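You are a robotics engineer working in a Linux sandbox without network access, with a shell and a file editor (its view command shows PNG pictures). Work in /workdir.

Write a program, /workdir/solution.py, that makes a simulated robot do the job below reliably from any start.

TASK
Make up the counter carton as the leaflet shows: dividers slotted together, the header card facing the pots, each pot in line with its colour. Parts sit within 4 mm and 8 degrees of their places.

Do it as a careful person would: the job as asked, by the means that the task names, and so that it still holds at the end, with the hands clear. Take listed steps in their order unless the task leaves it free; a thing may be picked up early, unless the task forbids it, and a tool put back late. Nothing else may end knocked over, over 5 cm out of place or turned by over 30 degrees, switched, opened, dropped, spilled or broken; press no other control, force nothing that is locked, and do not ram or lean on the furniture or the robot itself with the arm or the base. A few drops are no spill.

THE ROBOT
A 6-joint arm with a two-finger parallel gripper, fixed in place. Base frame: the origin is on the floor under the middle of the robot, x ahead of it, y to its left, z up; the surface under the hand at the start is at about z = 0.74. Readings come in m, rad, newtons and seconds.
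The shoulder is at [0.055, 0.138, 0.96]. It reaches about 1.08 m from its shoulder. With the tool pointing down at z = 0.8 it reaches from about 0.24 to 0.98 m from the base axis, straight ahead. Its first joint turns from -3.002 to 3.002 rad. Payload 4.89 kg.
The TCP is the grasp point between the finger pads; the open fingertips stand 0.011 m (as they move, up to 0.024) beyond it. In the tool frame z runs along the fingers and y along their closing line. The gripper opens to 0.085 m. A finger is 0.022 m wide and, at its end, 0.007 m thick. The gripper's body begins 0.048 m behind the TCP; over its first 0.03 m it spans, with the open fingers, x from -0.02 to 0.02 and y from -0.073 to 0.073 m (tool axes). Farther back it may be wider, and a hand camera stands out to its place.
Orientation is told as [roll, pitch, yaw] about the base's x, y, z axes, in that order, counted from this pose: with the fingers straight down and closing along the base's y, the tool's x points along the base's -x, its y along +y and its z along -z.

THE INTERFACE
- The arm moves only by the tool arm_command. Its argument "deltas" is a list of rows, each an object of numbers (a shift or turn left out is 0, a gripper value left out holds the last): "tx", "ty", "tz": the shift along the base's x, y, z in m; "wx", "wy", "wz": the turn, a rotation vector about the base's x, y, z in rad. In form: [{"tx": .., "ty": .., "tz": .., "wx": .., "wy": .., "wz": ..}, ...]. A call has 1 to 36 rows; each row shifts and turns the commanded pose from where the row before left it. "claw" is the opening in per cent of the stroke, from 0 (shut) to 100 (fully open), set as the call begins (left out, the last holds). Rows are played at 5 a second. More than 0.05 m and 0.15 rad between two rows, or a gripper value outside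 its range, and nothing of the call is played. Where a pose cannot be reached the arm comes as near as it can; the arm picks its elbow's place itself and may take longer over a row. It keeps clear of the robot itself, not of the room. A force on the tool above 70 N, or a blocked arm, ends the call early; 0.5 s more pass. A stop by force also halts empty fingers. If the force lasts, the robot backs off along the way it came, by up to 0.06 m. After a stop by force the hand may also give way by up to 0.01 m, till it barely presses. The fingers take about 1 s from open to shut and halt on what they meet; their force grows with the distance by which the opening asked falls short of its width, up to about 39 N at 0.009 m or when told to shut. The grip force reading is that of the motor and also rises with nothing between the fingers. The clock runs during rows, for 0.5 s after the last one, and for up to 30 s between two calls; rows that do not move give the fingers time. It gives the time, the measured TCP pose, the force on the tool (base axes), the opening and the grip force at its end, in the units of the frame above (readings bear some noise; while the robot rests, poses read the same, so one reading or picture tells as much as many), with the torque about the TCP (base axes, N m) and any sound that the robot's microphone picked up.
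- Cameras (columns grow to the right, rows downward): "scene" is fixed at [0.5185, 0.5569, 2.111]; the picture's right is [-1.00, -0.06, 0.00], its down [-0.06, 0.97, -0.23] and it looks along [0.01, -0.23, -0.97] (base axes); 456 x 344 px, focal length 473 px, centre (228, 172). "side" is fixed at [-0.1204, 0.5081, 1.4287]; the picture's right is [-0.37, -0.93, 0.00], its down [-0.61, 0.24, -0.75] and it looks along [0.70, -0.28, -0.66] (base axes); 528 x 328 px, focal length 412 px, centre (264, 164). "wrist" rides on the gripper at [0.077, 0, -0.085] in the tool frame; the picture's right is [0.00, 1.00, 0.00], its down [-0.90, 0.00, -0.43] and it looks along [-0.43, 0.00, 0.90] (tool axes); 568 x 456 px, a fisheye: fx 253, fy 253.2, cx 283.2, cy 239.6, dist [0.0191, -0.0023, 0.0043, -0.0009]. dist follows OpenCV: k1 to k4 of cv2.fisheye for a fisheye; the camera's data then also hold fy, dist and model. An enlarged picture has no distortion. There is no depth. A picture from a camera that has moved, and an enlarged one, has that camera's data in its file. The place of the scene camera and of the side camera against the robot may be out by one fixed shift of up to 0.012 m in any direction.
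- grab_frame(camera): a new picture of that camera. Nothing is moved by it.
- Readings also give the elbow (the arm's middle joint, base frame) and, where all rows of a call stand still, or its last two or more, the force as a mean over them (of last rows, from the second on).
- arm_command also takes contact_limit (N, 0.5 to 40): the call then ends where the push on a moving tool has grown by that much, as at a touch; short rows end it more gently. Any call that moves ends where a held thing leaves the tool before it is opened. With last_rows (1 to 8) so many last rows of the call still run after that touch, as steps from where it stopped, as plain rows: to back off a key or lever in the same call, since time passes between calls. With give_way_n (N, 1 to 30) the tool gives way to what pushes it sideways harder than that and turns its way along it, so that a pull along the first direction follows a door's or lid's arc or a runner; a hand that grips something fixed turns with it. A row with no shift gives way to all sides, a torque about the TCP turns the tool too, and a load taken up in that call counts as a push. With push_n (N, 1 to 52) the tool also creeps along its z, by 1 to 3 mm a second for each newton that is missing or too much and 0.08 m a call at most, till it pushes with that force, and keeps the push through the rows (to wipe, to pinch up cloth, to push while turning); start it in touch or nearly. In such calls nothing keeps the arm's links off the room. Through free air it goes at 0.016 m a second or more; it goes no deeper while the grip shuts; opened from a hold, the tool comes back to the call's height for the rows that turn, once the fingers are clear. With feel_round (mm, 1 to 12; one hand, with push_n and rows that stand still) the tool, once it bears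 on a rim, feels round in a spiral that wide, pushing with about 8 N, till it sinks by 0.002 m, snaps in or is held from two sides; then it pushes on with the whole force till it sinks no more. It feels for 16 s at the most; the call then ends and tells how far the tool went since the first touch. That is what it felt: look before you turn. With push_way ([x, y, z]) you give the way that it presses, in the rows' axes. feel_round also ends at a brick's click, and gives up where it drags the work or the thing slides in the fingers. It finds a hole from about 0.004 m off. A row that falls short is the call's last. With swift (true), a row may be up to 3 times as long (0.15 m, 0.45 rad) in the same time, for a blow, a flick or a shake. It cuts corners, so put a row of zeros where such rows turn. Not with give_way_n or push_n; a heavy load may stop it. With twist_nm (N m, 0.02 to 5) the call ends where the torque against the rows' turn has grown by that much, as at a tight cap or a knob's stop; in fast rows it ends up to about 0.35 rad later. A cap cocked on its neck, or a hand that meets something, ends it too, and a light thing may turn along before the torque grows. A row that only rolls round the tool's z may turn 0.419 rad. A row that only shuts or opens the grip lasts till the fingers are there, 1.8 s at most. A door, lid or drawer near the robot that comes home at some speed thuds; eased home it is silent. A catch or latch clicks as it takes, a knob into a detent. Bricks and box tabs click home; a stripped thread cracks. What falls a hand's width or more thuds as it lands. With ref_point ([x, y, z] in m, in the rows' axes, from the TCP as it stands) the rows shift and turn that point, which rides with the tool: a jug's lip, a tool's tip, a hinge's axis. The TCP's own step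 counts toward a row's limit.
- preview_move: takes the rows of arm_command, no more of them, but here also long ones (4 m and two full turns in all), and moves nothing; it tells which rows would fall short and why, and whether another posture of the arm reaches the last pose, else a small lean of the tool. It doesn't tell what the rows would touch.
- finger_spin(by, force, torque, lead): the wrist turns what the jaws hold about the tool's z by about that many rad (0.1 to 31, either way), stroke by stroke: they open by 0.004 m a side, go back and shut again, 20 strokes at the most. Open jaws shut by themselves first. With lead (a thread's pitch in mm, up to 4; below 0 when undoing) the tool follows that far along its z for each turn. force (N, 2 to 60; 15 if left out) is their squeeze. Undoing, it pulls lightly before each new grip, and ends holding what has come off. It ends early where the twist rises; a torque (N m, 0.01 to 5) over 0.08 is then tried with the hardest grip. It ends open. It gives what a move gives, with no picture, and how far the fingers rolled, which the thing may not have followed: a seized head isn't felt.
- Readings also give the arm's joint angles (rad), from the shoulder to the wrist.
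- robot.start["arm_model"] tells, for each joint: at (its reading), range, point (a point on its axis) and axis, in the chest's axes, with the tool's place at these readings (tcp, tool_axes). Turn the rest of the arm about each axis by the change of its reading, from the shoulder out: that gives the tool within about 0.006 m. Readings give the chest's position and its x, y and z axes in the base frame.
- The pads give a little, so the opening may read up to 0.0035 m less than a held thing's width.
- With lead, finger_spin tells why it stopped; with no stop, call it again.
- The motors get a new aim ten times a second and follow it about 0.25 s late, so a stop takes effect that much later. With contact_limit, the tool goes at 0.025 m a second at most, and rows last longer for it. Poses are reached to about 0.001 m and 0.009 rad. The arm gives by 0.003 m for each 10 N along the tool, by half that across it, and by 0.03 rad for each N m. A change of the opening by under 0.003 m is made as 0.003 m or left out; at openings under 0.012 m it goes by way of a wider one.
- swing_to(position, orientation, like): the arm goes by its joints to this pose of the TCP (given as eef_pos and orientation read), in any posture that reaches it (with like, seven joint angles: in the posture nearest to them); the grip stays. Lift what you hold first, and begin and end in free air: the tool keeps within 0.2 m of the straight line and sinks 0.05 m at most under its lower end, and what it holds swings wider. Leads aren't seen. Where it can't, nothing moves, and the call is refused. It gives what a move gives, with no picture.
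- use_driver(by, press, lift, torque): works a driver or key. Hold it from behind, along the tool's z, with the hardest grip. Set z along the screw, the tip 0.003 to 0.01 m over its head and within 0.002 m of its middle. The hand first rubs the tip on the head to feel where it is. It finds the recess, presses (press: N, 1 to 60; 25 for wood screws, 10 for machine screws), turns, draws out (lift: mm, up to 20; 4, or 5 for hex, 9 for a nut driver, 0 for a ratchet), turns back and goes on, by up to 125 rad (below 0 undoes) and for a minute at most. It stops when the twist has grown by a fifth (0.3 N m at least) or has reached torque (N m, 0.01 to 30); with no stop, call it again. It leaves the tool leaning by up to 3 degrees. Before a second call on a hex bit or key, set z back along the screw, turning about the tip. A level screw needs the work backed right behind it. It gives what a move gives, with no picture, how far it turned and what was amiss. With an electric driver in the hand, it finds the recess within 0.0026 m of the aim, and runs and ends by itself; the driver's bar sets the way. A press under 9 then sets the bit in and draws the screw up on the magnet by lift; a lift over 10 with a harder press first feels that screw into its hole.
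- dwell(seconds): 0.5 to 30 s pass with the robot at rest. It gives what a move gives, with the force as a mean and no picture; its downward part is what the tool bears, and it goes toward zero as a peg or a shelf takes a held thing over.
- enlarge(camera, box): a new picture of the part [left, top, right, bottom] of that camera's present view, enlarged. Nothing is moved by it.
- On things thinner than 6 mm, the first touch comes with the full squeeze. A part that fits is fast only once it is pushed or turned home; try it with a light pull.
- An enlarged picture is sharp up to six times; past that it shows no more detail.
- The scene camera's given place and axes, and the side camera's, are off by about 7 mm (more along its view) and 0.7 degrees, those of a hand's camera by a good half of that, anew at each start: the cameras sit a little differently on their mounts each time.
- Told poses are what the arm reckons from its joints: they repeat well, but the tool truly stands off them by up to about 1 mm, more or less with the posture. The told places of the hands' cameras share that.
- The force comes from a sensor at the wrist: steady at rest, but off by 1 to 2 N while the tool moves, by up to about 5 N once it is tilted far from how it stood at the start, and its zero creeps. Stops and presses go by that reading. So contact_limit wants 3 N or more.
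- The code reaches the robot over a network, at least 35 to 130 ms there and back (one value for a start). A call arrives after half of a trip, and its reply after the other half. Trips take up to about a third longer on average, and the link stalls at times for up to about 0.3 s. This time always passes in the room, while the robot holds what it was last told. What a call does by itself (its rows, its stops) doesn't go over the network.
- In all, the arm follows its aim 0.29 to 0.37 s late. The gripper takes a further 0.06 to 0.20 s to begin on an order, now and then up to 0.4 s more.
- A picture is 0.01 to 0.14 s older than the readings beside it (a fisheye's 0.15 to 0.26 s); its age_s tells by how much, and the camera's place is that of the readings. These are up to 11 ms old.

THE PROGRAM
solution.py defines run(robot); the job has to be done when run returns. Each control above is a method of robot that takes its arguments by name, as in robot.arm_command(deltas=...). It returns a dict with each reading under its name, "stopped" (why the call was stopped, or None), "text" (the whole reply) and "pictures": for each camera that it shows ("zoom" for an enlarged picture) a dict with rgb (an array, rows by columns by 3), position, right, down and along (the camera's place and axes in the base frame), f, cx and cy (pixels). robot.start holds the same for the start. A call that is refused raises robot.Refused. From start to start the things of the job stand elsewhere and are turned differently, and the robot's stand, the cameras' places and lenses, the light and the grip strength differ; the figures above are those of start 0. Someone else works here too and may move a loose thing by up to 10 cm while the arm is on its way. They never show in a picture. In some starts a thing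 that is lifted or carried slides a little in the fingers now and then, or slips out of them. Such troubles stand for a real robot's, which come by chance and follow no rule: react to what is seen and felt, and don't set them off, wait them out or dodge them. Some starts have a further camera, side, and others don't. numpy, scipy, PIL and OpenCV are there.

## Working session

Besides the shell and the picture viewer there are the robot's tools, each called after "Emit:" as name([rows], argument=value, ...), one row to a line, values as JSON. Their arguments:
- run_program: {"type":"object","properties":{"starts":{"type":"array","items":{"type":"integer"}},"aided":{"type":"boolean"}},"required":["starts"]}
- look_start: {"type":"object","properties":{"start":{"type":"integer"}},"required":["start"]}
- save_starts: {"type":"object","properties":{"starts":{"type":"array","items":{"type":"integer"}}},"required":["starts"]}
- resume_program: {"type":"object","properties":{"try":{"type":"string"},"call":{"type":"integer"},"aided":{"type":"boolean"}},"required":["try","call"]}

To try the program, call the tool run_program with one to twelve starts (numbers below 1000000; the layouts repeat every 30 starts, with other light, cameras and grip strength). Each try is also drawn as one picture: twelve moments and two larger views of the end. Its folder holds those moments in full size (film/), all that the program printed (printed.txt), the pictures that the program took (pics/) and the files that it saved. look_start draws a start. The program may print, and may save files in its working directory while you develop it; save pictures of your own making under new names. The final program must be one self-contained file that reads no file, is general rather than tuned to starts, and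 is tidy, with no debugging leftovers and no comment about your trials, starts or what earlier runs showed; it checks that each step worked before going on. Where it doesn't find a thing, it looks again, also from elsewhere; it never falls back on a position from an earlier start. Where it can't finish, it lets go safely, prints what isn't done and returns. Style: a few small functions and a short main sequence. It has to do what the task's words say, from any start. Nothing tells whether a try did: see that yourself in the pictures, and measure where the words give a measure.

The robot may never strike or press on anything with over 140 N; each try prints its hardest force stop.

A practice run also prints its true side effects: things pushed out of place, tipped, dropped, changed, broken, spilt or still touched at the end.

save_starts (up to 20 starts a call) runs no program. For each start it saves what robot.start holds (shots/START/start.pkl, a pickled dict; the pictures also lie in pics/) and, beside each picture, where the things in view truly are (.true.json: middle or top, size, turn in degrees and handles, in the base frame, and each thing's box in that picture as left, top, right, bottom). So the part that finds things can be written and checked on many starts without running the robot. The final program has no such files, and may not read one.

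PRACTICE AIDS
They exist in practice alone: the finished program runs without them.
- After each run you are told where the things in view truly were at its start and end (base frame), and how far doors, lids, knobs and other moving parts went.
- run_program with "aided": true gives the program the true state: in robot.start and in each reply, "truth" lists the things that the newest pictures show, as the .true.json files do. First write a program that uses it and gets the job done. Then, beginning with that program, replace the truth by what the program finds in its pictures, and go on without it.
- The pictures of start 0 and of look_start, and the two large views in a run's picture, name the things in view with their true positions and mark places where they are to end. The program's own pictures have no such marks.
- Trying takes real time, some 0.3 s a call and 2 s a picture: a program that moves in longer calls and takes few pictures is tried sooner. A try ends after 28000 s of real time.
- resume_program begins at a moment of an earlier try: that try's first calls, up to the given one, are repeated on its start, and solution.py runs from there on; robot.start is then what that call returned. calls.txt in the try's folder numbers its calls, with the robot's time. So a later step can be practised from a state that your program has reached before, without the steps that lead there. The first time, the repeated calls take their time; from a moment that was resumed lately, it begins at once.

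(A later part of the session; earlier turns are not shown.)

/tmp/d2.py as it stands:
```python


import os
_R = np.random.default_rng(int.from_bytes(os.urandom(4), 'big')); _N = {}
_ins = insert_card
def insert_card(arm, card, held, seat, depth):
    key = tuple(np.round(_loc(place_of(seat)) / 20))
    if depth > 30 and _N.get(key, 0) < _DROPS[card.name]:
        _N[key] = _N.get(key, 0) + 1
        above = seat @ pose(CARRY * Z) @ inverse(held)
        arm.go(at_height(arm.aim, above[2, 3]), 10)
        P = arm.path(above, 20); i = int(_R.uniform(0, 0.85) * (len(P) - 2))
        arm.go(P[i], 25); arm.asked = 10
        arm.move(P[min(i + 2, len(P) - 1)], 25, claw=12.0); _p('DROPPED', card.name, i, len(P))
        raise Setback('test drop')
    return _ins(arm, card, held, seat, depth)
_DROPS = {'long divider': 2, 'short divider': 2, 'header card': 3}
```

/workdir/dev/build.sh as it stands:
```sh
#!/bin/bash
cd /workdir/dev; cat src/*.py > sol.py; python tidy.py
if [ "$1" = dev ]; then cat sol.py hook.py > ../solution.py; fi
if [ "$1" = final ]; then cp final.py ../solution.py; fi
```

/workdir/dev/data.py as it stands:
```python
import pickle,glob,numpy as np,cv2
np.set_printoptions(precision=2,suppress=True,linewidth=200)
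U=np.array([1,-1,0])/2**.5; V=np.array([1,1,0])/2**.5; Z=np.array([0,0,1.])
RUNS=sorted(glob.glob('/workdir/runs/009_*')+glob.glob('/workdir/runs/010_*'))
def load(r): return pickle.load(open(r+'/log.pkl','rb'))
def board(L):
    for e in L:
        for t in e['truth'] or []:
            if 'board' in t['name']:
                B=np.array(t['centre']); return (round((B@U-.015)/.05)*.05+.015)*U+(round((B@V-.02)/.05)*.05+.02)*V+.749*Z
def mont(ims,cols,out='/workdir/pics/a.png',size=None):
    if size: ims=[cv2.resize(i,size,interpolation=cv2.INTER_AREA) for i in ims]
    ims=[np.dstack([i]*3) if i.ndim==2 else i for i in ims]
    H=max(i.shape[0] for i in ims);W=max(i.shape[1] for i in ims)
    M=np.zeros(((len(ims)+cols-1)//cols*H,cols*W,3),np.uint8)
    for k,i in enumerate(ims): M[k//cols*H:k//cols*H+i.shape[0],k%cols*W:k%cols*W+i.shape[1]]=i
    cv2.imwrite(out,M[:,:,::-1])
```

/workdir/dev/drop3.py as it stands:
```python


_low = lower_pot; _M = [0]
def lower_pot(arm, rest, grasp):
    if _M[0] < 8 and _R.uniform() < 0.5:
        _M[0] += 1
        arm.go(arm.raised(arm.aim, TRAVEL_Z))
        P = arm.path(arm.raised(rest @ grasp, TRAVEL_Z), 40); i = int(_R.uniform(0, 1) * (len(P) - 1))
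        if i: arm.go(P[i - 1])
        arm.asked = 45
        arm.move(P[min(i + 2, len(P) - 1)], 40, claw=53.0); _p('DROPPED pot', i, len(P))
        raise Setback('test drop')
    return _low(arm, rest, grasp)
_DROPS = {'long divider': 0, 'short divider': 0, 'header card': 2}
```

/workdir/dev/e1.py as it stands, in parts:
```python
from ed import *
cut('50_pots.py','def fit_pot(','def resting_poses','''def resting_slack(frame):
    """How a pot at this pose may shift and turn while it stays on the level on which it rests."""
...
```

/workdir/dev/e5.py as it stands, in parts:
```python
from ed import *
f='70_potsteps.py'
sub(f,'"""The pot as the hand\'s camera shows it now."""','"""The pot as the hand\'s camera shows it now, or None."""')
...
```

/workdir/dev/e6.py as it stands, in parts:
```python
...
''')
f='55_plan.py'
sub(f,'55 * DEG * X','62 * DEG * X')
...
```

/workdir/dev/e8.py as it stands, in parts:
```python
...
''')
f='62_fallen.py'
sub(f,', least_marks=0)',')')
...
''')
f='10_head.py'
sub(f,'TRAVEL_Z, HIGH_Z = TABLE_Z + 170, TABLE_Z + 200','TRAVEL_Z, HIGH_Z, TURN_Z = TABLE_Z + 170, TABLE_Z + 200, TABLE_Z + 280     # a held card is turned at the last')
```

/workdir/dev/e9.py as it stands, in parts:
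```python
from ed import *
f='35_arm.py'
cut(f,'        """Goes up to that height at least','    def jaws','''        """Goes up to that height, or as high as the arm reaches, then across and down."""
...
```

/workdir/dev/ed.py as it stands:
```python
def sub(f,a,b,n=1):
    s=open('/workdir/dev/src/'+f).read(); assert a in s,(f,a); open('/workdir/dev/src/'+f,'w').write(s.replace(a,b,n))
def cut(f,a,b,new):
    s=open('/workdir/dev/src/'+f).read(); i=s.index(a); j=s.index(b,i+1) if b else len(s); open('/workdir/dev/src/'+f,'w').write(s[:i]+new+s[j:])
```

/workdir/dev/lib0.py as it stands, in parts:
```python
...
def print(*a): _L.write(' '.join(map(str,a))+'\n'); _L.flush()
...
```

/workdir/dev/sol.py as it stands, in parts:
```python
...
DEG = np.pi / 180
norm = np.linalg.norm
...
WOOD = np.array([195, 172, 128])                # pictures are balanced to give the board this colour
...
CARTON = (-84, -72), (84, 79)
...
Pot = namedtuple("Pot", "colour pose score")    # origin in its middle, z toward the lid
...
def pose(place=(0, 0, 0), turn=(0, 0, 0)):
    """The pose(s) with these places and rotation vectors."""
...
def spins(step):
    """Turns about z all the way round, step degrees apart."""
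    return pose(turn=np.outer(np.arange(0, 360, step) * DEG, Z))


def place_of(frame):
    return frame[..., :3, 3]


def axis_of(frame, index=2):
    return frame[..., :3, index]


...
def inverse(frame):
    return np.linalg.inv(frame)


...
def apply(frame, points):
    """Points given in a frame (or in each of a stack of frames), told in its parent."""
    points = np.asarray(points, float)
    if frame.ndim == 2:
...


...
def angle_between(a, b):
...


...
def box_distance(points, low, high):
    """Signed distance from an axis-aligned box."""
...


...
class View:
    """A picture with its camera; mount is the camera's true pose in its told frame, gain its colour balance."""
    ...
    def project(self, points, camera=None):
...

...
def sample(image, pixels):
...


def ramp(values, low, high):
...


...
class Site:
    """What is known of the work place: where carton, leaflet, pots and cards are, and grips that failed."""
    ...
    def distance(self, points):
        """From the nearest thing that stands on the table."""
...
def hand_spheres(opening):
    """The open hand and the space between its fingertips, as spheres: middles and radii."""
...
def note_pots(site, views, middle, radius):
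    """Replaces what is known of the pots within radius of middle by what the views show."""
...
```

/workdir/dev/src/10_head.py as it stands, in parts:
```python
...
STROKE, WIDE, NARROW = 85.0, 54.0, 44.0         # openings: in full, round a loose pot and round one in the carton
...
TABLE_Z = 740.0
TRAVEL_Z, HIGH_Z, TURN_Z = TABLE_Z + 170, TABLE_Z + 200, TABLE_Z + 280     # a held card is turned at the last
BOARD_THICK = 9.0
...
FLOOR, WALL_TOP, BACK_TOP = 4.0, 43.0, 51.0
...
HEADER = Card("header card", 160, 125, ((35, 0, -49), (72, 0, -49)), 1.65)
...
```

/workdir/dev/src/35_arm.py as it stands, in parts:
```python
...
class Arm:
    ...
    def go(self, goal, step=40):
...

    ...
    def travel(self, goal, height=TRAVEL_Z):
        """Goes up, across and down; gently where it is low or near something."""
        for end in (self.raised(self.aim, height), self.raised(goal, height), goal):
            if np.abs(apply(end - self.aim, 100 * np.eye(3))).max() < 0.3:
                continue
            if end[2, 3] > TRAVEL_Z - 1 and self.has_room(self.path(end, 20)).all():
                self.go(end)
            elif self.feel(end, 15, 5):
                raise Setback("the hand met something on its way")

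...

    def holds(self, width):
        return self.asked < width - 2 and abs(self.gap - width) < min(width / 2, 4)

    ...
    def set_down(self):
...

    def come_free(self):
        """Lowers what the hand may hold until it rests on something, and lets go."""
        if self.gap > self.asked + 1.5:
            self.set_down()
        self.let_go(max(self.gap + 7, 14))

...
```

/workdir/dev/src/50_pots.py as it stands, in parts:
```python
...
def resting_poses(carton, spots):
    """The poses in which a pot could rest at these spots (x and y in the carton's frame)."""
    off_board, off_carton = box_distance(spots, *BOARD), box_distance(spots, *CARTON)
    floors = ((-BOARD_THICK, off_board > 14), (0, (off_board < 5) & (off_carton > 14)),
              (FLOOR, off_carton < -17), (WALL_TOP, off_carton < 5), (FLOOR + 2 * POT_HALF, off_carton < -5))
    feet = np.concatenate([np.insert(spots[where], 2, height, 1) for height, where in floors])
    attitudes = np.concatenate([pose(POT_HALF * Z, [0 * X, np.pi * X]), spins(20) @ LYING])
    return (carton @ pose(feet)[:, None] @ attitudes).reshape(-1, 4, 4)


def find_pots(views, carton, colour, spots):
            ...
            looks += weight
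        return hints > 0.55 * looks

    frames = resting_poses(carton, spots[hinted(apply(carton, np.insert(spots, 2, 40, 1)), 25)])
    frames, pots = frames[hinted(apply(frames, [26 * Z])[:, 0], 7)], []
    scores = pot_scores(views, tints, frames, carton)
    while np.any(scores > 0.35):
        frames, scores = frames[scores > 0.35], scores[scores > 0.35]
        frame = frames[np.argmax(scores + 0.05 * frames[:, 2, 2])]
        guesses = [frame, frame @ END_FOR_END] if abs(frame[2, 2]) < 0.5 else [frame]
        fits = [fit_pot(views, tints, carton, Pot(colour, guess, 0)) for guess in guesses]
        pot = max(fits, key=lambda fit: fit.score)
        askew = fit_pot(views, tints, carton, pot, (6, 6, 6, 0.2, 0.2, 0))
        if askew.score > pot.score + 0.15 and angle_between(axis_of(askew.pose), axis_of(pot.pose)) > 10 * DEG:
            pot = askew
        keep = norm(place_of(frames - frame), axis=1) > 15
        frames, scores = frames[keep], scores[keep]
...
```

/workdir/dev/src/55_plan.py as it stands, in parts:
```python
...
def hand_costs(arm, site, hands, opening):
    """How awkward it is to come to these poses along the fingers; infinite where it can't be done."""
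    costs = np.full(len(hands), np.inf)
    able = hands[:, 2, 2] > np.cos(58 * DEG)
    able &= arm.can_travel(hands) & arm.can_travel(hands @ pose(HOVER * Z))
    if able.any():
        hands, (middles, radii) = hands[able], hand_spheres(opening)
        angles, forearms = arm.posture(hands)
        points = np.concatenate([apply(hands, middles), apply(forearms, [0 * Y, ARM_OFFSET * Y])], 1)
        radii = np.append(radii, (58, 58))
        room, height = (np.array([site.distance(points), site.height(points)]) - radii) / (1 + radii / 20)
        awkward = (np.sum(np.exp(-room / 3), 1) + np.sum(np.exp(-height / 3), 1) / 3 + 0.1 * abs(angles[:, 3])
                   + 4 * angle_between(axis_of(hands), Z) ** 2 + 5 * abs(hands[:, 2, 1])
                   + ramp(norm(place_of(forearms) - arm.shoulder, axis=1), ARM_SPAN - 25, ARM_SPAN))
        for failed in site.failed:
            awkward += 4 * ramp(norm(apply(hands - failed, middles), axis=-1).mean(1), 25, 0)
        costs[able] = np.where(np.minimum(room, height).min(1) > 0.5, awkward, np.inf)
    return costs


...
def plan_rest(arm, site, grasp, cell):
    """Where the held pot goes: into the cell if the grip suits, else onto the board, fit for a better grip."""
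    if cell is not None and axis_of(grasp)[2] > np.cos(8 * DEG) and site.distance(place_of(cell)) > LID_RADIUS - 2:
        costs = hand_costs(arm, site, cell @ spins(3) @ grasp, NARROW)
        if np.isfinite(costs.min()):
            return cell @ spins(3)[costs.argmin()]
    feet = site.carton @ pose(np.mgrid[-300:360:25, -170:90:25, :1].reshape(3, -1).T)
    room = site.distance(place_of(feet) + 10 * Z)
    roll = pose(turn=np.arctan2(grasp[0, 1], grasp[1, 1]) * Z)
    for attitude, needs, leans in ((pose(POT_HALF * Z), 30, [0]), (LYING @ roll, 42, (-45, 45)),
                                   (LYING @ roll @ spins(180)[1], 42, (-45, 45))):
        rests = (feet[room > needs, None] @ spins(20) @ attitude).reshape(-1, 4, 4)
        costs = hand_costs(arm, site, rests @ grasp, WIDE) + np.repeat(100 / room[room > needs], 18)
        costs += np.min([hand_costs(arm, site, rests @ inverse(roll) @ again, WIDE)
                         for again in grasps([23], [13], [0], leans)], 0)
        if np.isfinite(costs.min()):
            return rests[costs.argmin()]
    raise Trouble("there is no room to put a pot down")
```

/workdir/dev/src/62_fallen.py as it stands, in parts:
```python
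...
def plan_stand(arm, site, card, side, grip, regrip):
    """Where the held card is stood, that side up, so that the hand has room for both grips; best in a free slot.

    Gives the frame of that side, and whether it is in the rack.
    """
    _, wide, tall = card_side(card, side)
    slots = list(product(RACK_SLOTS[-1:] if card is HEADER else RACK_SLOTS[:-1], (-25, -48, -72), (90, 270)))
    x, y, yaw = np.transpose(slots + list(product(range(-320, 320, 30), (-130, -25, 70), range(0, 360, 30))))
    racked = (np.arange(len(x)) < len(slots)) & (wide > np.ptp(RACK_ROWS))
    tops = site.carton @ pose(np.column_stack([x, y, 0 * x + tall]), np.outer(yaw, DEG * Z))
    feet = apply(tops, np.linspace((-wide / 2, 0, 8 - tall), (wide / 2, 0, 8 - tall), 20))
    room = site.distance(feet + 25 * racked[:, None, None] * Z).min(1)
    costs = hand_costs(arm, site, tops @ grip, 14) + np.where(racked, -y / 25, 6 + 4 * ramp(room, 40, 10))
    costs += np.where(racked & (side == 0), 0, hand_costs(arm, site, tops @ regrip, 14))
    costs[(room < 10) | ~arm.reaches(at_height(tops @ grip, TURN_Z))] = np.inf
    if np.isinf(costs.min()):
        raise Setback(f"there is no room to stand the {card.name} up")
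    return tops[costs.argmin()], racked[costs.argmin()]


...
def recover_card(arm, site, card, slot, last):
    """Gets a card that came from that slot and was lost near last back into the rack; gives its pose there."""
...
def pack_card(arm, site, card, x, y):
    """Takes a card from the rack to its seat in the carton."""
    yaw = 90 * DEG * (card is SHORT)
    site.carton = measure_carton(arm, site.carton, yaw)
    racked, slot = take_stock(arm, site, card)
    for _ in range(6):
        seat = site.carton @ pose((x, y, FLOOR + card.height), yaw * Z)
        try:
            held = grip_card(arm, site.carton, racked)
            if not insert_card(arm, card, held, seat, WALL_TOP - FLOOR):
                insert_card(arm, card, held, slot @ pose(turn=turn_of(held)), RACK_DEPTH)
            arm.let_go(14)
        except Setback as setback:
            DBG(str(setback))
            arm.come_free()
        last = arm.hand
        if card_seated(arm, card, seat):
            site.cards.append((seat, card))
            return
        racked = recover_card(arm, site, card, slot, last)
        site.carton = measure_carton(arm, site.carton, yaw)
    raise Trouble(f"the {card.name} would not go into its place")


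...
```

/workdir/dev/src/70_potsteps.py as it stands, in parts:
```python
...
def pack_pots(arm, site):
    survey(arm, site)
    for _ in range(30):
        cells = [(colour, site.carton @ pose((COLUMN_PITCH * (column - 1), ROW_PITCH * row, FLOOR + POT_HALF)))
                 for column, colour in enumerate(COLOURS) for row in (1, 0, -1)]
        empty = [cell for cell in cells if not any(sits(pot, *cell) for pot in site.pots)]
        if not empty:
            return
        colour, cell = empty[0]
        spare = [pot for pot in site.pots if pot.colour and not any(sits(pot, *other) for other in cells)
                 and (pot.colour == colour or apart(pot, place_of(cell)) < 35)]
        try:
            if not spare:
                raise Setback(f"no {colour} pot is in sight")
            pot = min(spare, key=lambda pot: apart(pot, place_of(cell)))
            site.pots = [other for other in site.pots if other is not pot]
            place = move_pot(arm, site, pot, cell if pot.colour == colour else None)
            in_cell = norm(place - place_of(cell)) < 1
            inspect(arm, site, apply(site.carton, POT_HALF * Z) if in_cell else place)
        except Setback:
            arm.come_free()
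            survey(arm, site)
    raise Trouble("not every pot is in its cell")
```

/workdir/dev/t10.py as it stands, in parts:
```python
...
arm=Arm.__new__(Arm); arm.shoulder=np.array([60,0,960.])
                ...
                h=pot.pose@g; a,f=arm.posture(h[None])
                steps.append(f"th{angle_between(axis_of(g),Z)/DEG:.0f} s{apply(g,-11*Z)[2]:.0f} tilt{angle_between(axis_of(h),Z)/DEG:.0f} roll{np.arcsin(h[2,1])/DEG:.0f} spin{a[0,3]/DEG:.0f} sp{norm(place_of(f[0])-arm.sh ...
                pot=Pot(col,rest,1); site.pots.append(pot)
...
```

View /workdir/runs/032_start49/film.png

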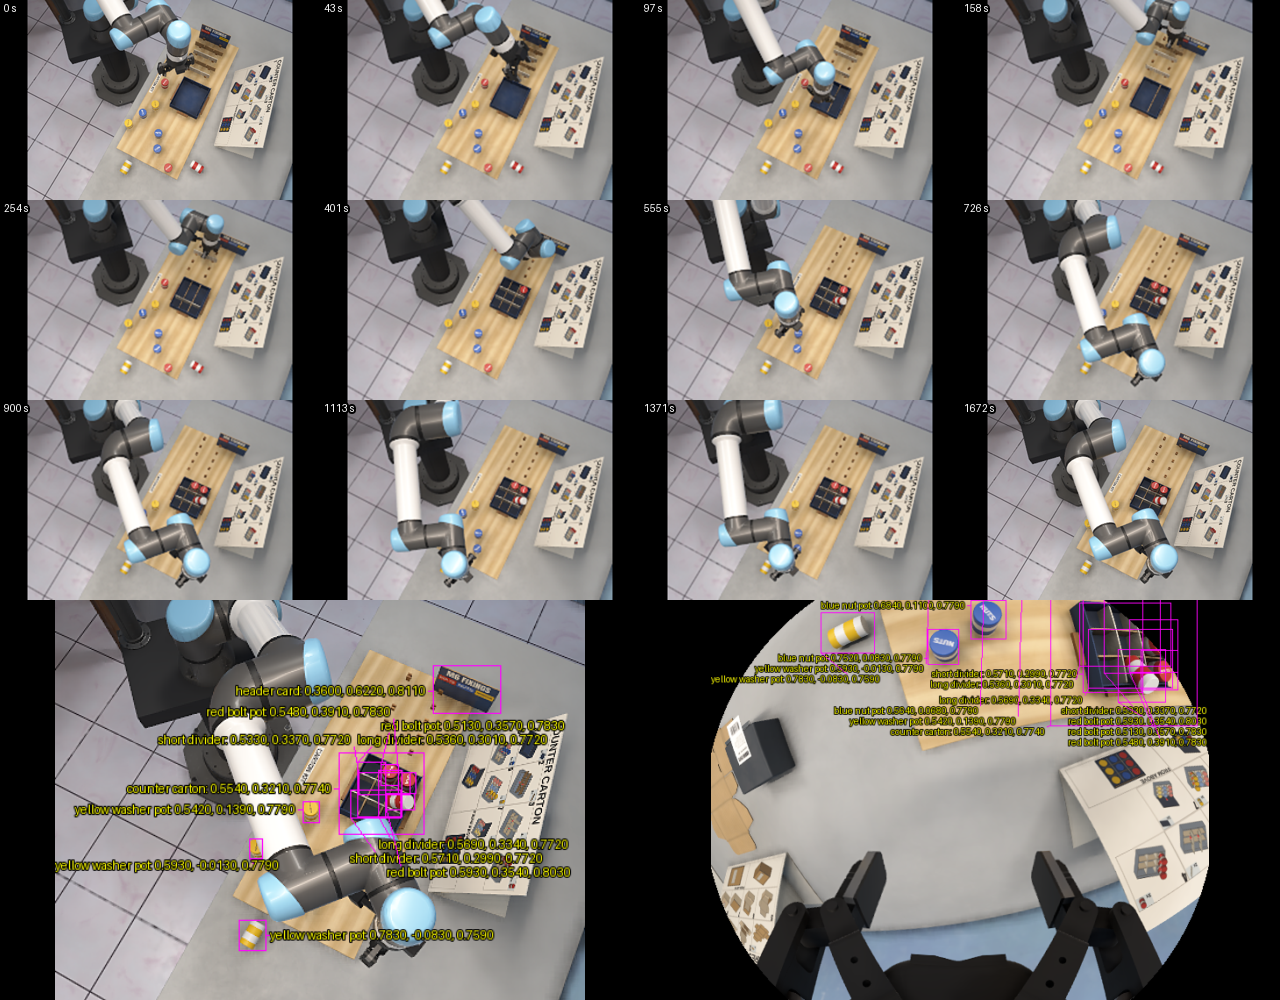

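```bash
cd /workdir && n=$(grep -n "> pack_card (header" runs/032_start3/log.txt | cut -d: -f1); sed -n "$((n-9)),$((n-1))p" runs/032_start3/log.txt | cut -c1-100; tail -n +$n runs/032_start3/log.txt | grep -E "DROPPED|FOUND|! |< plan|stopped" | sed -E 's/ F \[[^]]*\]//' | cut -c1-150 | head -24; cd dev; python - <<'E'
from data import *
from sol import *
D=load('/workdir/runs/032_start3'); C=D['cal'][2]; prev=None
for e in D['log']:
    if e['n']<880: continue
    for t in e['truth'] or []:
        p=apply(inverse(C),1000*np.array(t['centre']))
        if 'red' in t['name'] and norm(p-(-55,0,34))<12:
            k=(p.round(0).tolist(),t['tilt'])
            if prev is None or norm(p-prev)>1.5: print(e['n'],e['tag'],k); prev=p
E
```

```text
     = red[-54.  -46.1  33.7] tilt0 s0.86 err[ 1. -0. -0.] t0
     = red[-55.5  48.9  33.7] tilt0 s0.84 err[-1.  1. -0.] t0
     = red[-53.9   0.9  33.7] tilt0 s0.78 err[ 0.  1. -0.] t0
     = blue[ -0.9 -46.9  33.7] tilt0 s0.79 err[-1. -0. -0.] t0
     = blue[-0.3 47.5 33.7] tilt0 s0.79 err[-1.  0. -0.] t0
     = blue[-0.7  1.5 33.7] tilt0 s0.75 err[-1.  1. -0.] t0
     = yellow[ 55.3 -45.5  33.7] tilt0 s0.89 err[-0.  1. -0.] t0
     = yellow[55.7 48.6 33.7] tilt0 s0.87 err[-1.  1. -0.] t0
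     = yellow[56.   1.7 33.7] tilt0 s0.83 err[-0.  0. -0.] t0
DROPPED header card 1 18
   ! insert_card Setback('test drop')
     FOUND header card [-248.7   66.1    8.3] 88 ('err', [-0.0, 0.0, -1.0], 88)
     < plan_pinch (27.79, <[-202.4  -16.4   33.1] [39.2 39.6 67.8]>, 24, [ 0.53 -0.85  0.04], 0, <[-72.   0.  10.] [0. 0. 0.]>) 0.7s
       #919 {'contact_limit': 15} [-157.1  -23.9   75.2] gap 0.0237 stopped in row 26: the force on the tool changed by as much  
     ! scoop_card Setback('the hand met something on its way')
     FOUND header card [-249.2   65.3    8.5] 89 ('err', [-1.0, -0.0, -0.0], 88)
     < plan_pinch (27.51, <[-267.3  -12.4   32.8] [ 46.4  -6.1 -11.9]>, 24, [-0.84 -0.53  0.13], -1, <[ 0.  0. 10.] [0. 0. 0.]>) 0.5s
       < plan_stand (<[-351.7  -25.6  159.7] [ 0.   0.  90.2]>, True) 0.3s
         #985 {'contact_limit': 5} [-352.1  -25.1  172.4] gap 0.0029 stopped in row 13: the force on the tool changed by as much  
       #986 {'contact_limit': 4} [-352.1  -25.1  172.5] gap 0.0029 stopped in row 3: the force on the tool changed by as much a 
       < plan_stand (<[310.3 -23.7 124.7] [ 0.   0.  30.2]>, False) 0.3s
         #1010 {'contact_limit': 5} [236.3 -66.3 131.1] gap 0.0029 stopped in row 13: the force on the tool changed by as much  
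       #1011 {'contact_limit': 4} [236.2 -66.4 131.1] gap 0.0029 stopped in row 3: the force on the tool changed by as much a 
       < plan_stand (<[-351.7  -25.6  124.7] [ 0.   0.  90.2]>, True) 0.4s
         #1021 {'contact_limit': 5} [-351.6  -25.5  136.4] gap 0.0029 stopped in row 14: the force on the tool changed by as much  
       #1022 {'contact_limit': 4} [-351.6  -25.6  136.4] gap 0.0029 stopped in row 2: the force on the tool changed by as much a 
DROPPED header card 8 19
   ! insert_card Setback('test drop')
     FOUND header card [-149.8  -10.3   27.3] 78 ('err', [0.0, -0.0, -1.0], 77)
     < plan_pinch (23.13, <[-116.7  -81.9   48.3] [51.6 22.7 58.6]>, 24, [ 0.23 -0.95  0.22], 0, <[-43.2   0.   10. ] [0. 0. 0.]>) 0.5s
       < plan_stand (<[-351.7  -26.2  124.7] [ 0.   0.  90.2]>, True) 0.3s
         #1091 {'contact_limit': 5} [-351.6  -68.7  136.2] gap 0.0029 stopped in row 13: the force on the tool changed by as much  
       #1092 {'contact_limit': 4} [-351.7  -68.4  136.1] gap 0.0029 stopped in row 3: the force on the tool changed by as much a 
881 pack_card/find_card ([-54.0, -0.0, 34.0], 0)
1026 pack_card/recover_card/find_card ([-51.0, -2.0, 38.0], 32)
```

```bash
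cd /workdir/dev; python - <<'E'
from data import *
from sol import *
D=load('/workdir/runs/032_start3'); C=D['cal'][2]
print([ (e['n'],[t['tilt'] for t in e['truth'] if 'red' in t['name']]) for e in D['log'] if 915<e['n']<1030][-5:])
h=pose((-157.1,-23.9,75.2),np.array([39.2,39.6,67.8])*DEG)
m,r=hand_spheres(24); site=Site(np.eye(4),pose((0,900,0))); site.cards=[]
site.pots=[Pot('r',pose((x,y,34)),1) for x in(-55,0,55) for y in(-47,0,47)]
d=site.distance(apply(h,m))-r
for k in np.argsort(d)[:3]: print(m[k],r[k],d[k])
pts=np.concatenate([apply(p.pose@spins(20),[(19,0,30)])[:,0] for p in site.pots]); l=apply(inverse(h),pts); print(l[np.argsort(norm(l[:,:2],axis=1))[:4]])
E
grep -E "#9[4-9][0-9]|#10[0-2][0-9]" ../runs/032_start3/log.txt | grep -v pic | sed -E 's/stopped in row [0-9]+: the force.*/STOP/; s/ +/ /g' | cut -c1-150 | tail -22
```

```text
[(937, [0, 0, 0]), (939, [0, 0, 0]), (941, [0, 0, 0]), (1026, [0, 0, 32]), (1028, [0, 0, 32])]
[  0. -47.  55.] 20.0 -4.277099707848135
[  0. -50.  76.] 22.0 -3.3060018574604157
[  0. -24.  23.] 15.0 34.5758776600504
[[  4.75 -61.37  60.91]
 [ -1.79 -62.23  60.74]
 [ 11.03 -61.93  62.85]
 [ -7.8  -64.42  62.36]]
 #946 {'contact_limit': 5} [-267.6 -12.9 32.7] F [0.4, 2.0, -0.3] gap 0.0243 None 
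 #947 {'claw': 0.0} [-267.6 -12.9 34. ] F [-0.7, 2.2, 1.8] gap 0.0109 None 
 #949 {'claw': 0.0} [-268.3 -12.9 132.6] F [0.4, 1.9, -1.2] gap 0.0029 None 
 > right_card (header card, -1, <[ 0. 0. 10.] [0. 0. 0.]>) #949
 > plan_stand (header card, -1, <[ 0. 0. 10.] [0. 0. 0.]>, <[67.5 0. 5. ] [ 0. 45. 0.]>) #949
 > insert_card (header card, <[ 0. 0. -10.] [0. 0. 0.]>, <[-351.7 -25.6 159.7] [ 0. 0. 90.2]>, 14.00) #952
 #985 {'contact_limit': 5} [-352.1 -25.1 172.4] F [-0.2, 0.5, -0.2] gap 0.0029 STOP
 #986 {'contact_limit': 4} [-352.1 -25.1 172.5] F [-0.3, 0.4, 0.0] gap 0.0029 STOP
 #987 {'claw': 14.1} [-352.1 -25.1 172.5] F [-0.3, 0.7, -0.2] gap 0.012 None 
 #990 {'claw': 0.0} [-351.7 41.8 164.5] F [-1.4, -0.4, -0.9] gap 0.0029 None 
 > plan_stand (header card, 0, <[-85. 0. 5.] [ 0. -45. 0.]>, <[ 0. 0. 12.] [0. 0. 0.]>) #990
 > insert_card (header card, <[ 56.6 0. -63.6] [ 0. 45. 0.]>, <[310.3 -23.7 124.7] [ 0. 0. 30.2]>, 14.00) #993
 #1010 {'contact_limit': 5} [236.3 -66.3 131.1] F [-0.1, 0.6, -0.3] gap 0.0029 STOP
 #1011 {'contact_limit': 4} [236.2 -66.4 131.1] F [-0.3, 0.9, -0.5] gap 0.0029 STOP
 #1012 {'claw': 14.1} [236.2 -66.4 131.1] F [-0.5, 0.9, -0.8] gap 0.012 None 
 #1015 {'claw': 0.0} [310.4 -23.6 136.4] F [-0.4, 1.2, -0.2] gap 0.0029 None 
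 > plan_stand (header card, 0, <[ 0. 0. 12.] [0. 0. 0.]>, <[ 0. 0. 12.] [0. 0. 0.]>) #1015
 > insert_card (header card, <[ 0. 0. -12.] [0. 0. 0.]>, <[-351.7 -25.6 124.7] [ 0. 0. 90.2]>, 14.00) #1018
 #1021 {'contact_limit': 5} [-351.6 -25.5 136.4] F [-0.1, 1.6, 0.3] gap 0.0029 STOP
 #1022 {'contact_limit': 4} [-351.6 -25.6 136.4] F [-0.2, 1.5, 0.4] gap 0.0029 STOP
 #1023 {'claw': 16.5} [-351.6 -25.6 136.4] F [0.0, 1.6, 0.1] gap 0.0141 None 
 > find_card (<[ 0.3 0.4 -0.3] [0. 0. 0.2]>, header card, (-358.00, -346.00)) #1024
```

```bash
cd /workdir/dev; cat > mk35.py <<'E'
from data import *
from sol import *
import itertools
out=[]
for r in sorted(glob.glob('/workdir/runs/032_*')+glob.glob('/workdir/runs/030_*')+glob.glob('/workdir/runs/029_*')+glob.glob('/workdir/runs/03[3-9]_*')):
    D=load(r); C,mount,CT=D['cal']; L=D['log']
    v=View([e for e in L if e['cam']=='zoom'][0]['pic'],mount)
    gain=WOOD/np.median(sample(v.rgb,v.project(apply(C@spins(3),[135*X])[:,0])),0)
    seen={}
    for tag,g in itertools.groupby(L,lambda e:e['tag'].split('/')[-1]):
        g=list(g); n={'survey':5,'inspect':3}.get(tag)
        if not n: continue
        for k in range(0,len(g)-n+1,n):
            E=g[k:k+n]; T={}
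            for e in E:
                for t in e['truth'] or []:
                    if 'pot' in t['name']:
                        p=apply(inverse(CT),1000*np.array(t['centre']))
                        if box_distance(p[:2],*CARTON)<0 and not any(norm(p-q[1])<5 for q in T.values()): T[len(T)]=(t['name'].split()[0],p,t['tilt'])
            if not T or (tag=='inspect' and norm(np.mean([apply(inverse(CT),1000*np.array(e['pic']['position']))[:2] for e in E],0))>70): continue
            odd=tuple(round(t[2]/5) for t in T.values() if t[2]>5); key=(tag,len(T),odd); seen[key]=seen.get(key,0)+1
            if seen[key]>(4 if odd else 1) or (not odd and len(T) not in (2,6,9) and tag=='inspect'): continue
            out.append(dict(run=r[-11:],n=E[0]['n'],tag=tag,pics=[e['pic'] for e in E],T=list(T.values()),cal=D['cal'],gain=gain,odd=odd))
pickle.dump(out,open('incarton.pkl','wb')); print(len(out),sum(bool(o['odd']) for o in out))
E
cat > t35.py <<'E'
import os; os.environ['OMP_NUM_THREADS']='1'; os.environ['OPENBLAS_NUM_THREADS']='1'
from data import *
from sol import *
from multiprocessing import Pool
import time
D=pickle.load(open('incarton.pkl','rb'))
def f(i):
    d=D[i]; C,mount,CT=d['cal']; site=Site(C,C@pose((0,900,0))); t0=time.process_time()
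    note_pots(site,[View(p,mount,d['gain']) for p in d['pics']],place_of(C),100)
    P=[(p,inverse(CT)@p.pose) for p in site.pots]; P=[q for q in P if box_distance(place_of(q[1])[:2],*CARTON)<10]; s=''
    for c,p,tilt in d['T']:
        m=[q for q in P if q[0].colour==c and norm((place_of(q[1])-p)[:2])<25]
        if not m: s+=f' MISS {c} t{tilt}'; continue
        q=m[0]; P=[o for o in P if o is not q]; e=place_of(q[1])-p; tl=angle_between(axis_of(q[1]),Z)/DEG
        if tilt>5 or norm(e)>3.5 or tl>5: s+=f' [{c} t{tilt}/{tl:.0f} e{norm(e):.0f} s{q[0].score:.2f}]'
    for q in P: s+=f' GHOST {q[0].colour}{place_of(q[1]).round()} {q[0].score:.2f}'
    return s and f"{d['run']} {d['n']} {d['tag'][:4]} {time.process_time()-t0:.0f}s"+s
with Pool(8) as p: R=p.map(f,range(len(D)))
print('\n'.join(filter(None,R)),len(R))
E
python mk35.py; python t35.py
```

```text
86 11
/032_start3 197 surv 2s [red t51/56 e2 s0.86]
/032_start3 489 surv 3s [red t55/70 e7 s0.66]
/032_start3 512 surv 3s [red t55/73 e8 s0.62]
/032_start3 633 surv 3s [red t58/110 e13 s0.78]
032_start49 314 surv 3s MISS red t137
032_start49 339 surv 3s MISS red t137
032_start49 366 insp 2s MISS red t137
032_start49 375 surv 3s MISS red t137
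032_start49 388 surv 3s MISS red t137
032_start49 401 surv 2s MISS red t137
032_start53 285 surv 2s [red t55/108 e15 s0.63] 86
```

```bash
cd /workdir/dev; cat > e.py <<'E'
from ed import *
sub('50_pots.py','''    return (carton @ pose(feet)[:, None] @ attitudes).reshape(-1, 4, 4)
''','''    leans = np.concatenate([spins(30) @ pose(turn=lean * DEG * Y) for lean in (52, 132)])
    half_in_a_cell = pose(np.insert(spots[off_carton < -10], 2, WALL_TOP + 11, 1))[:, None] @ leans
    return carton @ np.concatenate([part.reshape(-1, 4, 4) for part in (pose(feet)[:, None] @ attitudes, half_in_a_cell)])
''')
sub('50_pots.py','''    return carton @ np.concatenate([part.reshape(-1, 4, 4) for part in (pose(feet)[:, None] @ attitudes, half_in_a_cell)])
''','''    level = pose(feet)[:, None] @ attitudes
    return carton @ np.concatenate([level.reshape(-1, 4, 4), half_in_a_cell.reshape(-1, 4, 4)])
''')
sub('50_pots.py','np.argmax(scores + 0.05 * frames[:, 2, 2])','np.argmax(scores + 0.05 * frames[:, 2, 2] - 0.05 * abs(np.sin(np.pi * frames[:, 2, 2])))')
E
python e.py; ./build.sh; python t35.py
```

```text
/032_start3 197 surv 2s [red t51/52 e3 s0.81]
/032_start3 489 surv 3s [red t55/52 e1 s0.87]
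/032_start3 512 surv 4s [red t55/52 e1 s0.88]
/032_start3 633 surv 4s [red t58/52 e2 s0.79]
032_start49 314 surv 3s [red t137/132 e2 s0.91]
032_start49 339 surv 4s [red t137/132 e3 s0.79]
032_start49 366 insp 2s [red t137/132 e3 s0.87]
032_start49 375 surv 4s [red t137/132 e2 s0.88]
032_start49 388 surv 5s [red t137/132 e2 s0.88]
032_start49 401 surv 4s [red t137/132 e2 s0.87]
032_start53 285 surv 2s [red t55/52 e3 s0.87] 86
```

```bash
cd /workdir/dev; cat > e.py <<'E'
from ed import *
sub('50_pots.py',' - 0.05 * abs(np.sin(np.pi * frames[:, 2, 2]))','')
sub('10_head.py','TABLE_Z + 280 ','TABLE_Z + 310 ')
sub('35_arm.py','''    def holds(self, width):''','''    def loaded(self):
        return self.gap > self.asked + 1.5

    def holds(self, width):''')
sub('35_arm.py','''        if self.gap > self.asked + 1.5:
            self.set_down()''','''        if self.loaded():
            self.set_down()''')
sub('35_arm.py','''                self.go(end)
''','''                self.go(end, 25 if self.loaded() else 40)
''')
sub('55_plan.py','''        costs[able] = np.where(np.minimum(room, height).min(1) > 0.5, awkward, np.inf)
''','''        on_the_way = site.distance(points + 40 * axis_of(hands)[:, None]) - radii
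        costs[able] = np.where(np.min([room, height, on_the_way], (0, 2)) > 0.5, awkward, np.inf)
''')
sub('55_plan.py','''    room = site.distance(place_of(feet) + 10 * Z)
''','''    room = site.distance(place_of(feet) + 10 * Z)
    risk = norm(place_of(feet - arm.hand), axis=1) / 120 + 1.5 * ramp(spots[:, 1], -90, -170)    # far, or by the edge
''')
sub('55_plan.py','''    feet = site.carton @ pose(np.mgrid[-300:360:25, -170:90:25, :1].reshape(3, -1).T)
''','''    spots = np.mgrid[-300:360:25, -170:90:25, :1].reshape(3, -1).T
    feet = site.carton @ pose(spots)
''')
sub('55_plan.py','''        rests = (feet[room > needs, None] @ spins(20) @ attitude).reshape(-1, 4, 4)
        costs = hand_costs(arm, site, rests @ grasp, WIDE) + np.repeat(100 / room[room > needs], 18)
''','''        free = room > needs
        rests = (feet[free, None] @ spins(20) @ attitude).reshape(-1, 4, 4)
        costs = hand_costs(arm, site, rests @ grasp, WIDE) + np.repeat(100 / room[free] + risk[free], 18)
''')
sub('62_fallen.py','''np.where(racked, -y / 25, 6 + 4 * ramp(room, 40, 10))''','''np.where(racked, -y / 25, 9 + x / 100 + 4 * ramp(room, 40, 10))''')
sub('62_fallen.py','''        racked = recover_card(arm, site, card, slot, last)
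        site.carton''','''        racked = recover_card(arm, site, card, slot, last)
        if card is HEADER:      # it may have upset the pots
            pack_pots(arm, site)
        site.carton''')
sub('70_potsteps.py','for _ in range(30):','for _ in range(40):')
E
python e.py; ./build.sh; awk 'length>120{print FILENAME":"FNR": "$0}' src/*.py; python t35.py | cut -c1-100;  sed -i 's/ sp{norm(place_of(f\[0\])-arm.shoulder):.0f}")/ sp{norm(place_of(f[0])-arm.shoulder):.0f} {place_of(inverse(C)@rest)[:2].round()}")/' t10.py; (for s in 26 20 7 23 19 13 16 11; do python t10.py $s & done; wait) | sed -E 's/ roll-?[0-9]+ spin-?[0-9]+//g'
```

```text
/032_start3 197 surv 2s [red t51/52 e3 s0.81]
/032_start3 489 surv 4s [red t55/52 e1 s0.87]
/032_start3 512 surv 4s [red t55/52 e1 s0.88]
/032_start3 633 surv 5s [red t58/52 e2 s0.79]
032_start49 314 surv 3s [red t137/132 e2 s0.91]
032_start49 339 surv 5s [red t137/132 e3 s0.79]
032_start49 366 insp 2s [red t137/132 e3 s0.87]
032_start49 375 surv 4s [red t137/132 e2 s0.88]
032_start49 388 surv 5s [red t137/132 e2 s0.88]
032_start49 401 surv 4s [red t137/132 e2 s0.87]
032_start53 285 surv 2s [red t55/52 e3 s0.87] 86Traceback (most recent call last):
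  File "/workdir/dev/t10.py", line 23, in <module>
    try: g=plan_grasp(arm,site,pot,WIDE); rest=plan_rest(arm,site,g,cell)
                                               ~~~~~~~~~^^^^^^^^^^^^^^^^^
  File "/workdir/dev/sol.py", line 740, in plan_rest
    risk = norm(place_of(feet - arm.hand), axis=1) / 120 + 1.5 * ramp(spots[:, 1], -90, -170)    # far, or by the edge
                                ^^^^^^^^
AttributeError: 'Arm' object has no attribute 'hand'
Traceback (most recent call last):
  File "/workdir/dev/t10.py", line 23, in <module>
    try: g=plan_grasp(arm,site,pot,WIDE); rest=plan_rest(arm,site,g,cell)
                                               ~~~~~~~~~^^^^^^^^^^^^^^^^^
  File "/workdir/dev/sol.py", line 740, in plan_rest
    risk = norm(place_of(feet - arm.hand), axis=1) / 120 + 1.5 * ramp(spots[:, 1], -90, -170)    # far, or by the edge
                                ^^^^^^^^
AttributeError: 'Arm' object has no attribute 'hand'
Traceback (most recent call last):
  File "/workdir/dev/t10.py", line 23, in <module>
    try: g=plan_grasp(arm,site,pot,WIDE); rest=plan_rest(arm,site,g,cell)
                                               ~~~~~~~~~^^^^^^^^^^^^^^^^^
  File "/workdir/dev/sol.py", line 740, in plan_rest
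    risk = norm(place_of(feet - arm.hand), axis=1) / 120 + 1.5 * ramp(spots[:, 1], -90, -170)    # far, or by the edge
                                ^^^^^^^^
AttributeError: 'Arm' object has no attribute 'hand'
Traceback (most recent call last):
  File "/workdir/dev/t10.py", line 23, in <module>
    try: g=plan_grasp(arm,site,pot,WIDE); rest=plan_rest(arm,site,g,cell)
                                               ~~~~~~~~~^^^^^^^^^^^^^^^^^
  File "/workdir/dev/sol.py", line 740, in plan_rest
    risk = norm(place_of(feet - arm.hand), axis=1) / 120 + 1.5 * ramp(spots[:, 1], -90, -170)    # far, or by the edge
                                ^^^^^^^^
AttributeError: 'Arm' object has no attribute 'hand'
Traceback (most recent call last):
  File "/workdir/dev/t10.py", line 23, in <module>
    try: g=plan_grasp(arm,site,pot,WIDE); rest=plan_rest(arm,site,g,cell)
                                               ~~~~~~~~~^^^^^^^^^^^^^^^^^
  File "/workdir/dev/sol.py", line 740, in plan_rest
    risk = norm(place_of(feet - arm.hand), axis=1) / 120 + 1.5 * ramp(spots[:, 1], -90, -170)    # far, or by the edge
                                ^^^^^^^^
AttributeError: 'Arm' object has no attribute 'hand'
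Traceback (most recent call last):
  File "/workdir/dev/t10.py", line 23, in <module>
    try: g=plan_grasp(arm,site,pot,WIDE); rest=plan_rest(arm,site,g,cell)
                                               ~~~~~~~~~^^^^^^^^^^^^^^^^^
  File "/workdir/dev/sol.py", line 740, in plan_rest
    risk = norm(place_of(feet - arm.hand), axis=1) / 120 + 1.5 * ramp(spots[:, 1], -90, -170)    # far, or by the edge
                                ^^^^^^^^
AttributeError: 'Arm' object has no attribute 'hand'
Traceback (most recent call last):
  File "/workdir/dev/t10.py", line 23, in <module>
    try: g=plan_grasp(arm,site,pot,WIDE); rest=plan_rest(arm,site,g,cell)
                                               ~~~~~~~~~^^^^^^^^^^^^^^^^^
  File "/workdir/dev/sol.py", line 740, in plan_rest
    risk = norm(place_of(feet - arm.hand), axis=1) / 120 + 1.5 * ramp(spots[:, 1], -90, -170)    # far, or by the edge
                                ^^^^^^^^
AttributeError: 'Arm' object has no attribute 'hand'
Traceback (most recent call last):
  File "/workdir/dev/t10.py", line 23, in <module>
    try: g=plan_grasp(arm,site,pot,WIDE); rest=plan_rest(arm,site,g,cell)
                                               ~~~~~~~~~^^^^^^^^^^^^^^^^^
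  File "/workdir/dev/sol.py", line 740, in plan_rest
    risk = norm(place_of(feet - arm.hand), axis=1) / 120 + 1.5 * ramp(spots[:, 1], -90, -170)    # far, or by the edge
                                ^^^^^^^^
AttributeError: 'Arm' object has no attribute 'hand'
```

```bash
cd /workdir/dev; sed -i 's/WIDE); rest=/WIDE); arm.hand=shifted(pot.pose@g,60*Z); rest=/' t10.py; (for s in 26 20 7 23 19 13 16 11; do python t10.py $s 2>&1 | tail -1 & done; wait) | sed -E 's/ roll-?[0-9]+ spin-?[0-9]+//g'; cat sol.py /tmp/d2.py drop3.py hook.py | sed 's/for _ in range(40):/for _ in range(50):/; s/_R.uniform() < 0.5:/_R.uniform() < 0.35:/' > ../solution.py
```

```text
7 156s th115 s-2 tilt25 sp793 [175.  80.] > th55 s26 tilt35 sp771 [175.  80.] | th10 s28 tilt10 sp793 [325.   5.]
23 162s th100 s22 tilt10 sp783 [275.  80.] > th55 s26 tilt35 sp606 [250.  55.]
26 164s th20 s23 tilt20 sp792 [275.  30.] | th100 s22 tilt11 sp783 [350. -45.] > th50 s26 tilt40 sp744 [350. -45.] | th130 s-21 tilt41 sp804 [300. -45.] > th50 s26 tilt40 sp752 [300. -20.]
16 165s th110 s21 tilt21 sp792 [250.  80.] > th55 s26 tilt35 sp739 [275.  80.] | th100 s-1 tilt18 sp793 [275.  80.] > th55 s26 tilt35 sp750 [275.  80.]
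20 166s th85 s23 tilt5 sp771 [350. -95.] > th50 s26 tilt40 sp732 [350. -95.] | th115 s-20 tilt25 sp790 [275.   5.] > th50 s26 tilt40 sp739 [325. -20.]
13 168s th115 s21 tilt25 sp792 [250.  80.] > th50 s26 tilt40 sp778 [250.  55.] | th115 s21 tilt27 sp799 [350. -20.] > th50 s26 tilt40 sp757 [325.   5.]
11 169s th95 s23 tilt7 sp781 [250. -95.] > th50 s26 tilt40 sp650 [250. -95.] | th20 s23 tilt20 sp793 [350. -45.] | th105 s-19 tilt18 sp786 [250.  30.] > th50 s26 tilt40 sp774 [250.  30.]
19 173s th90 s23 tilt0 sp769 [225.  80.] > th50 s26 tilt40 sp625 [200.  80.] | th70 s25 tilt20 sp716 [350. -70.] > th50 s26 tilt40 sp719 [325. -45.]
```

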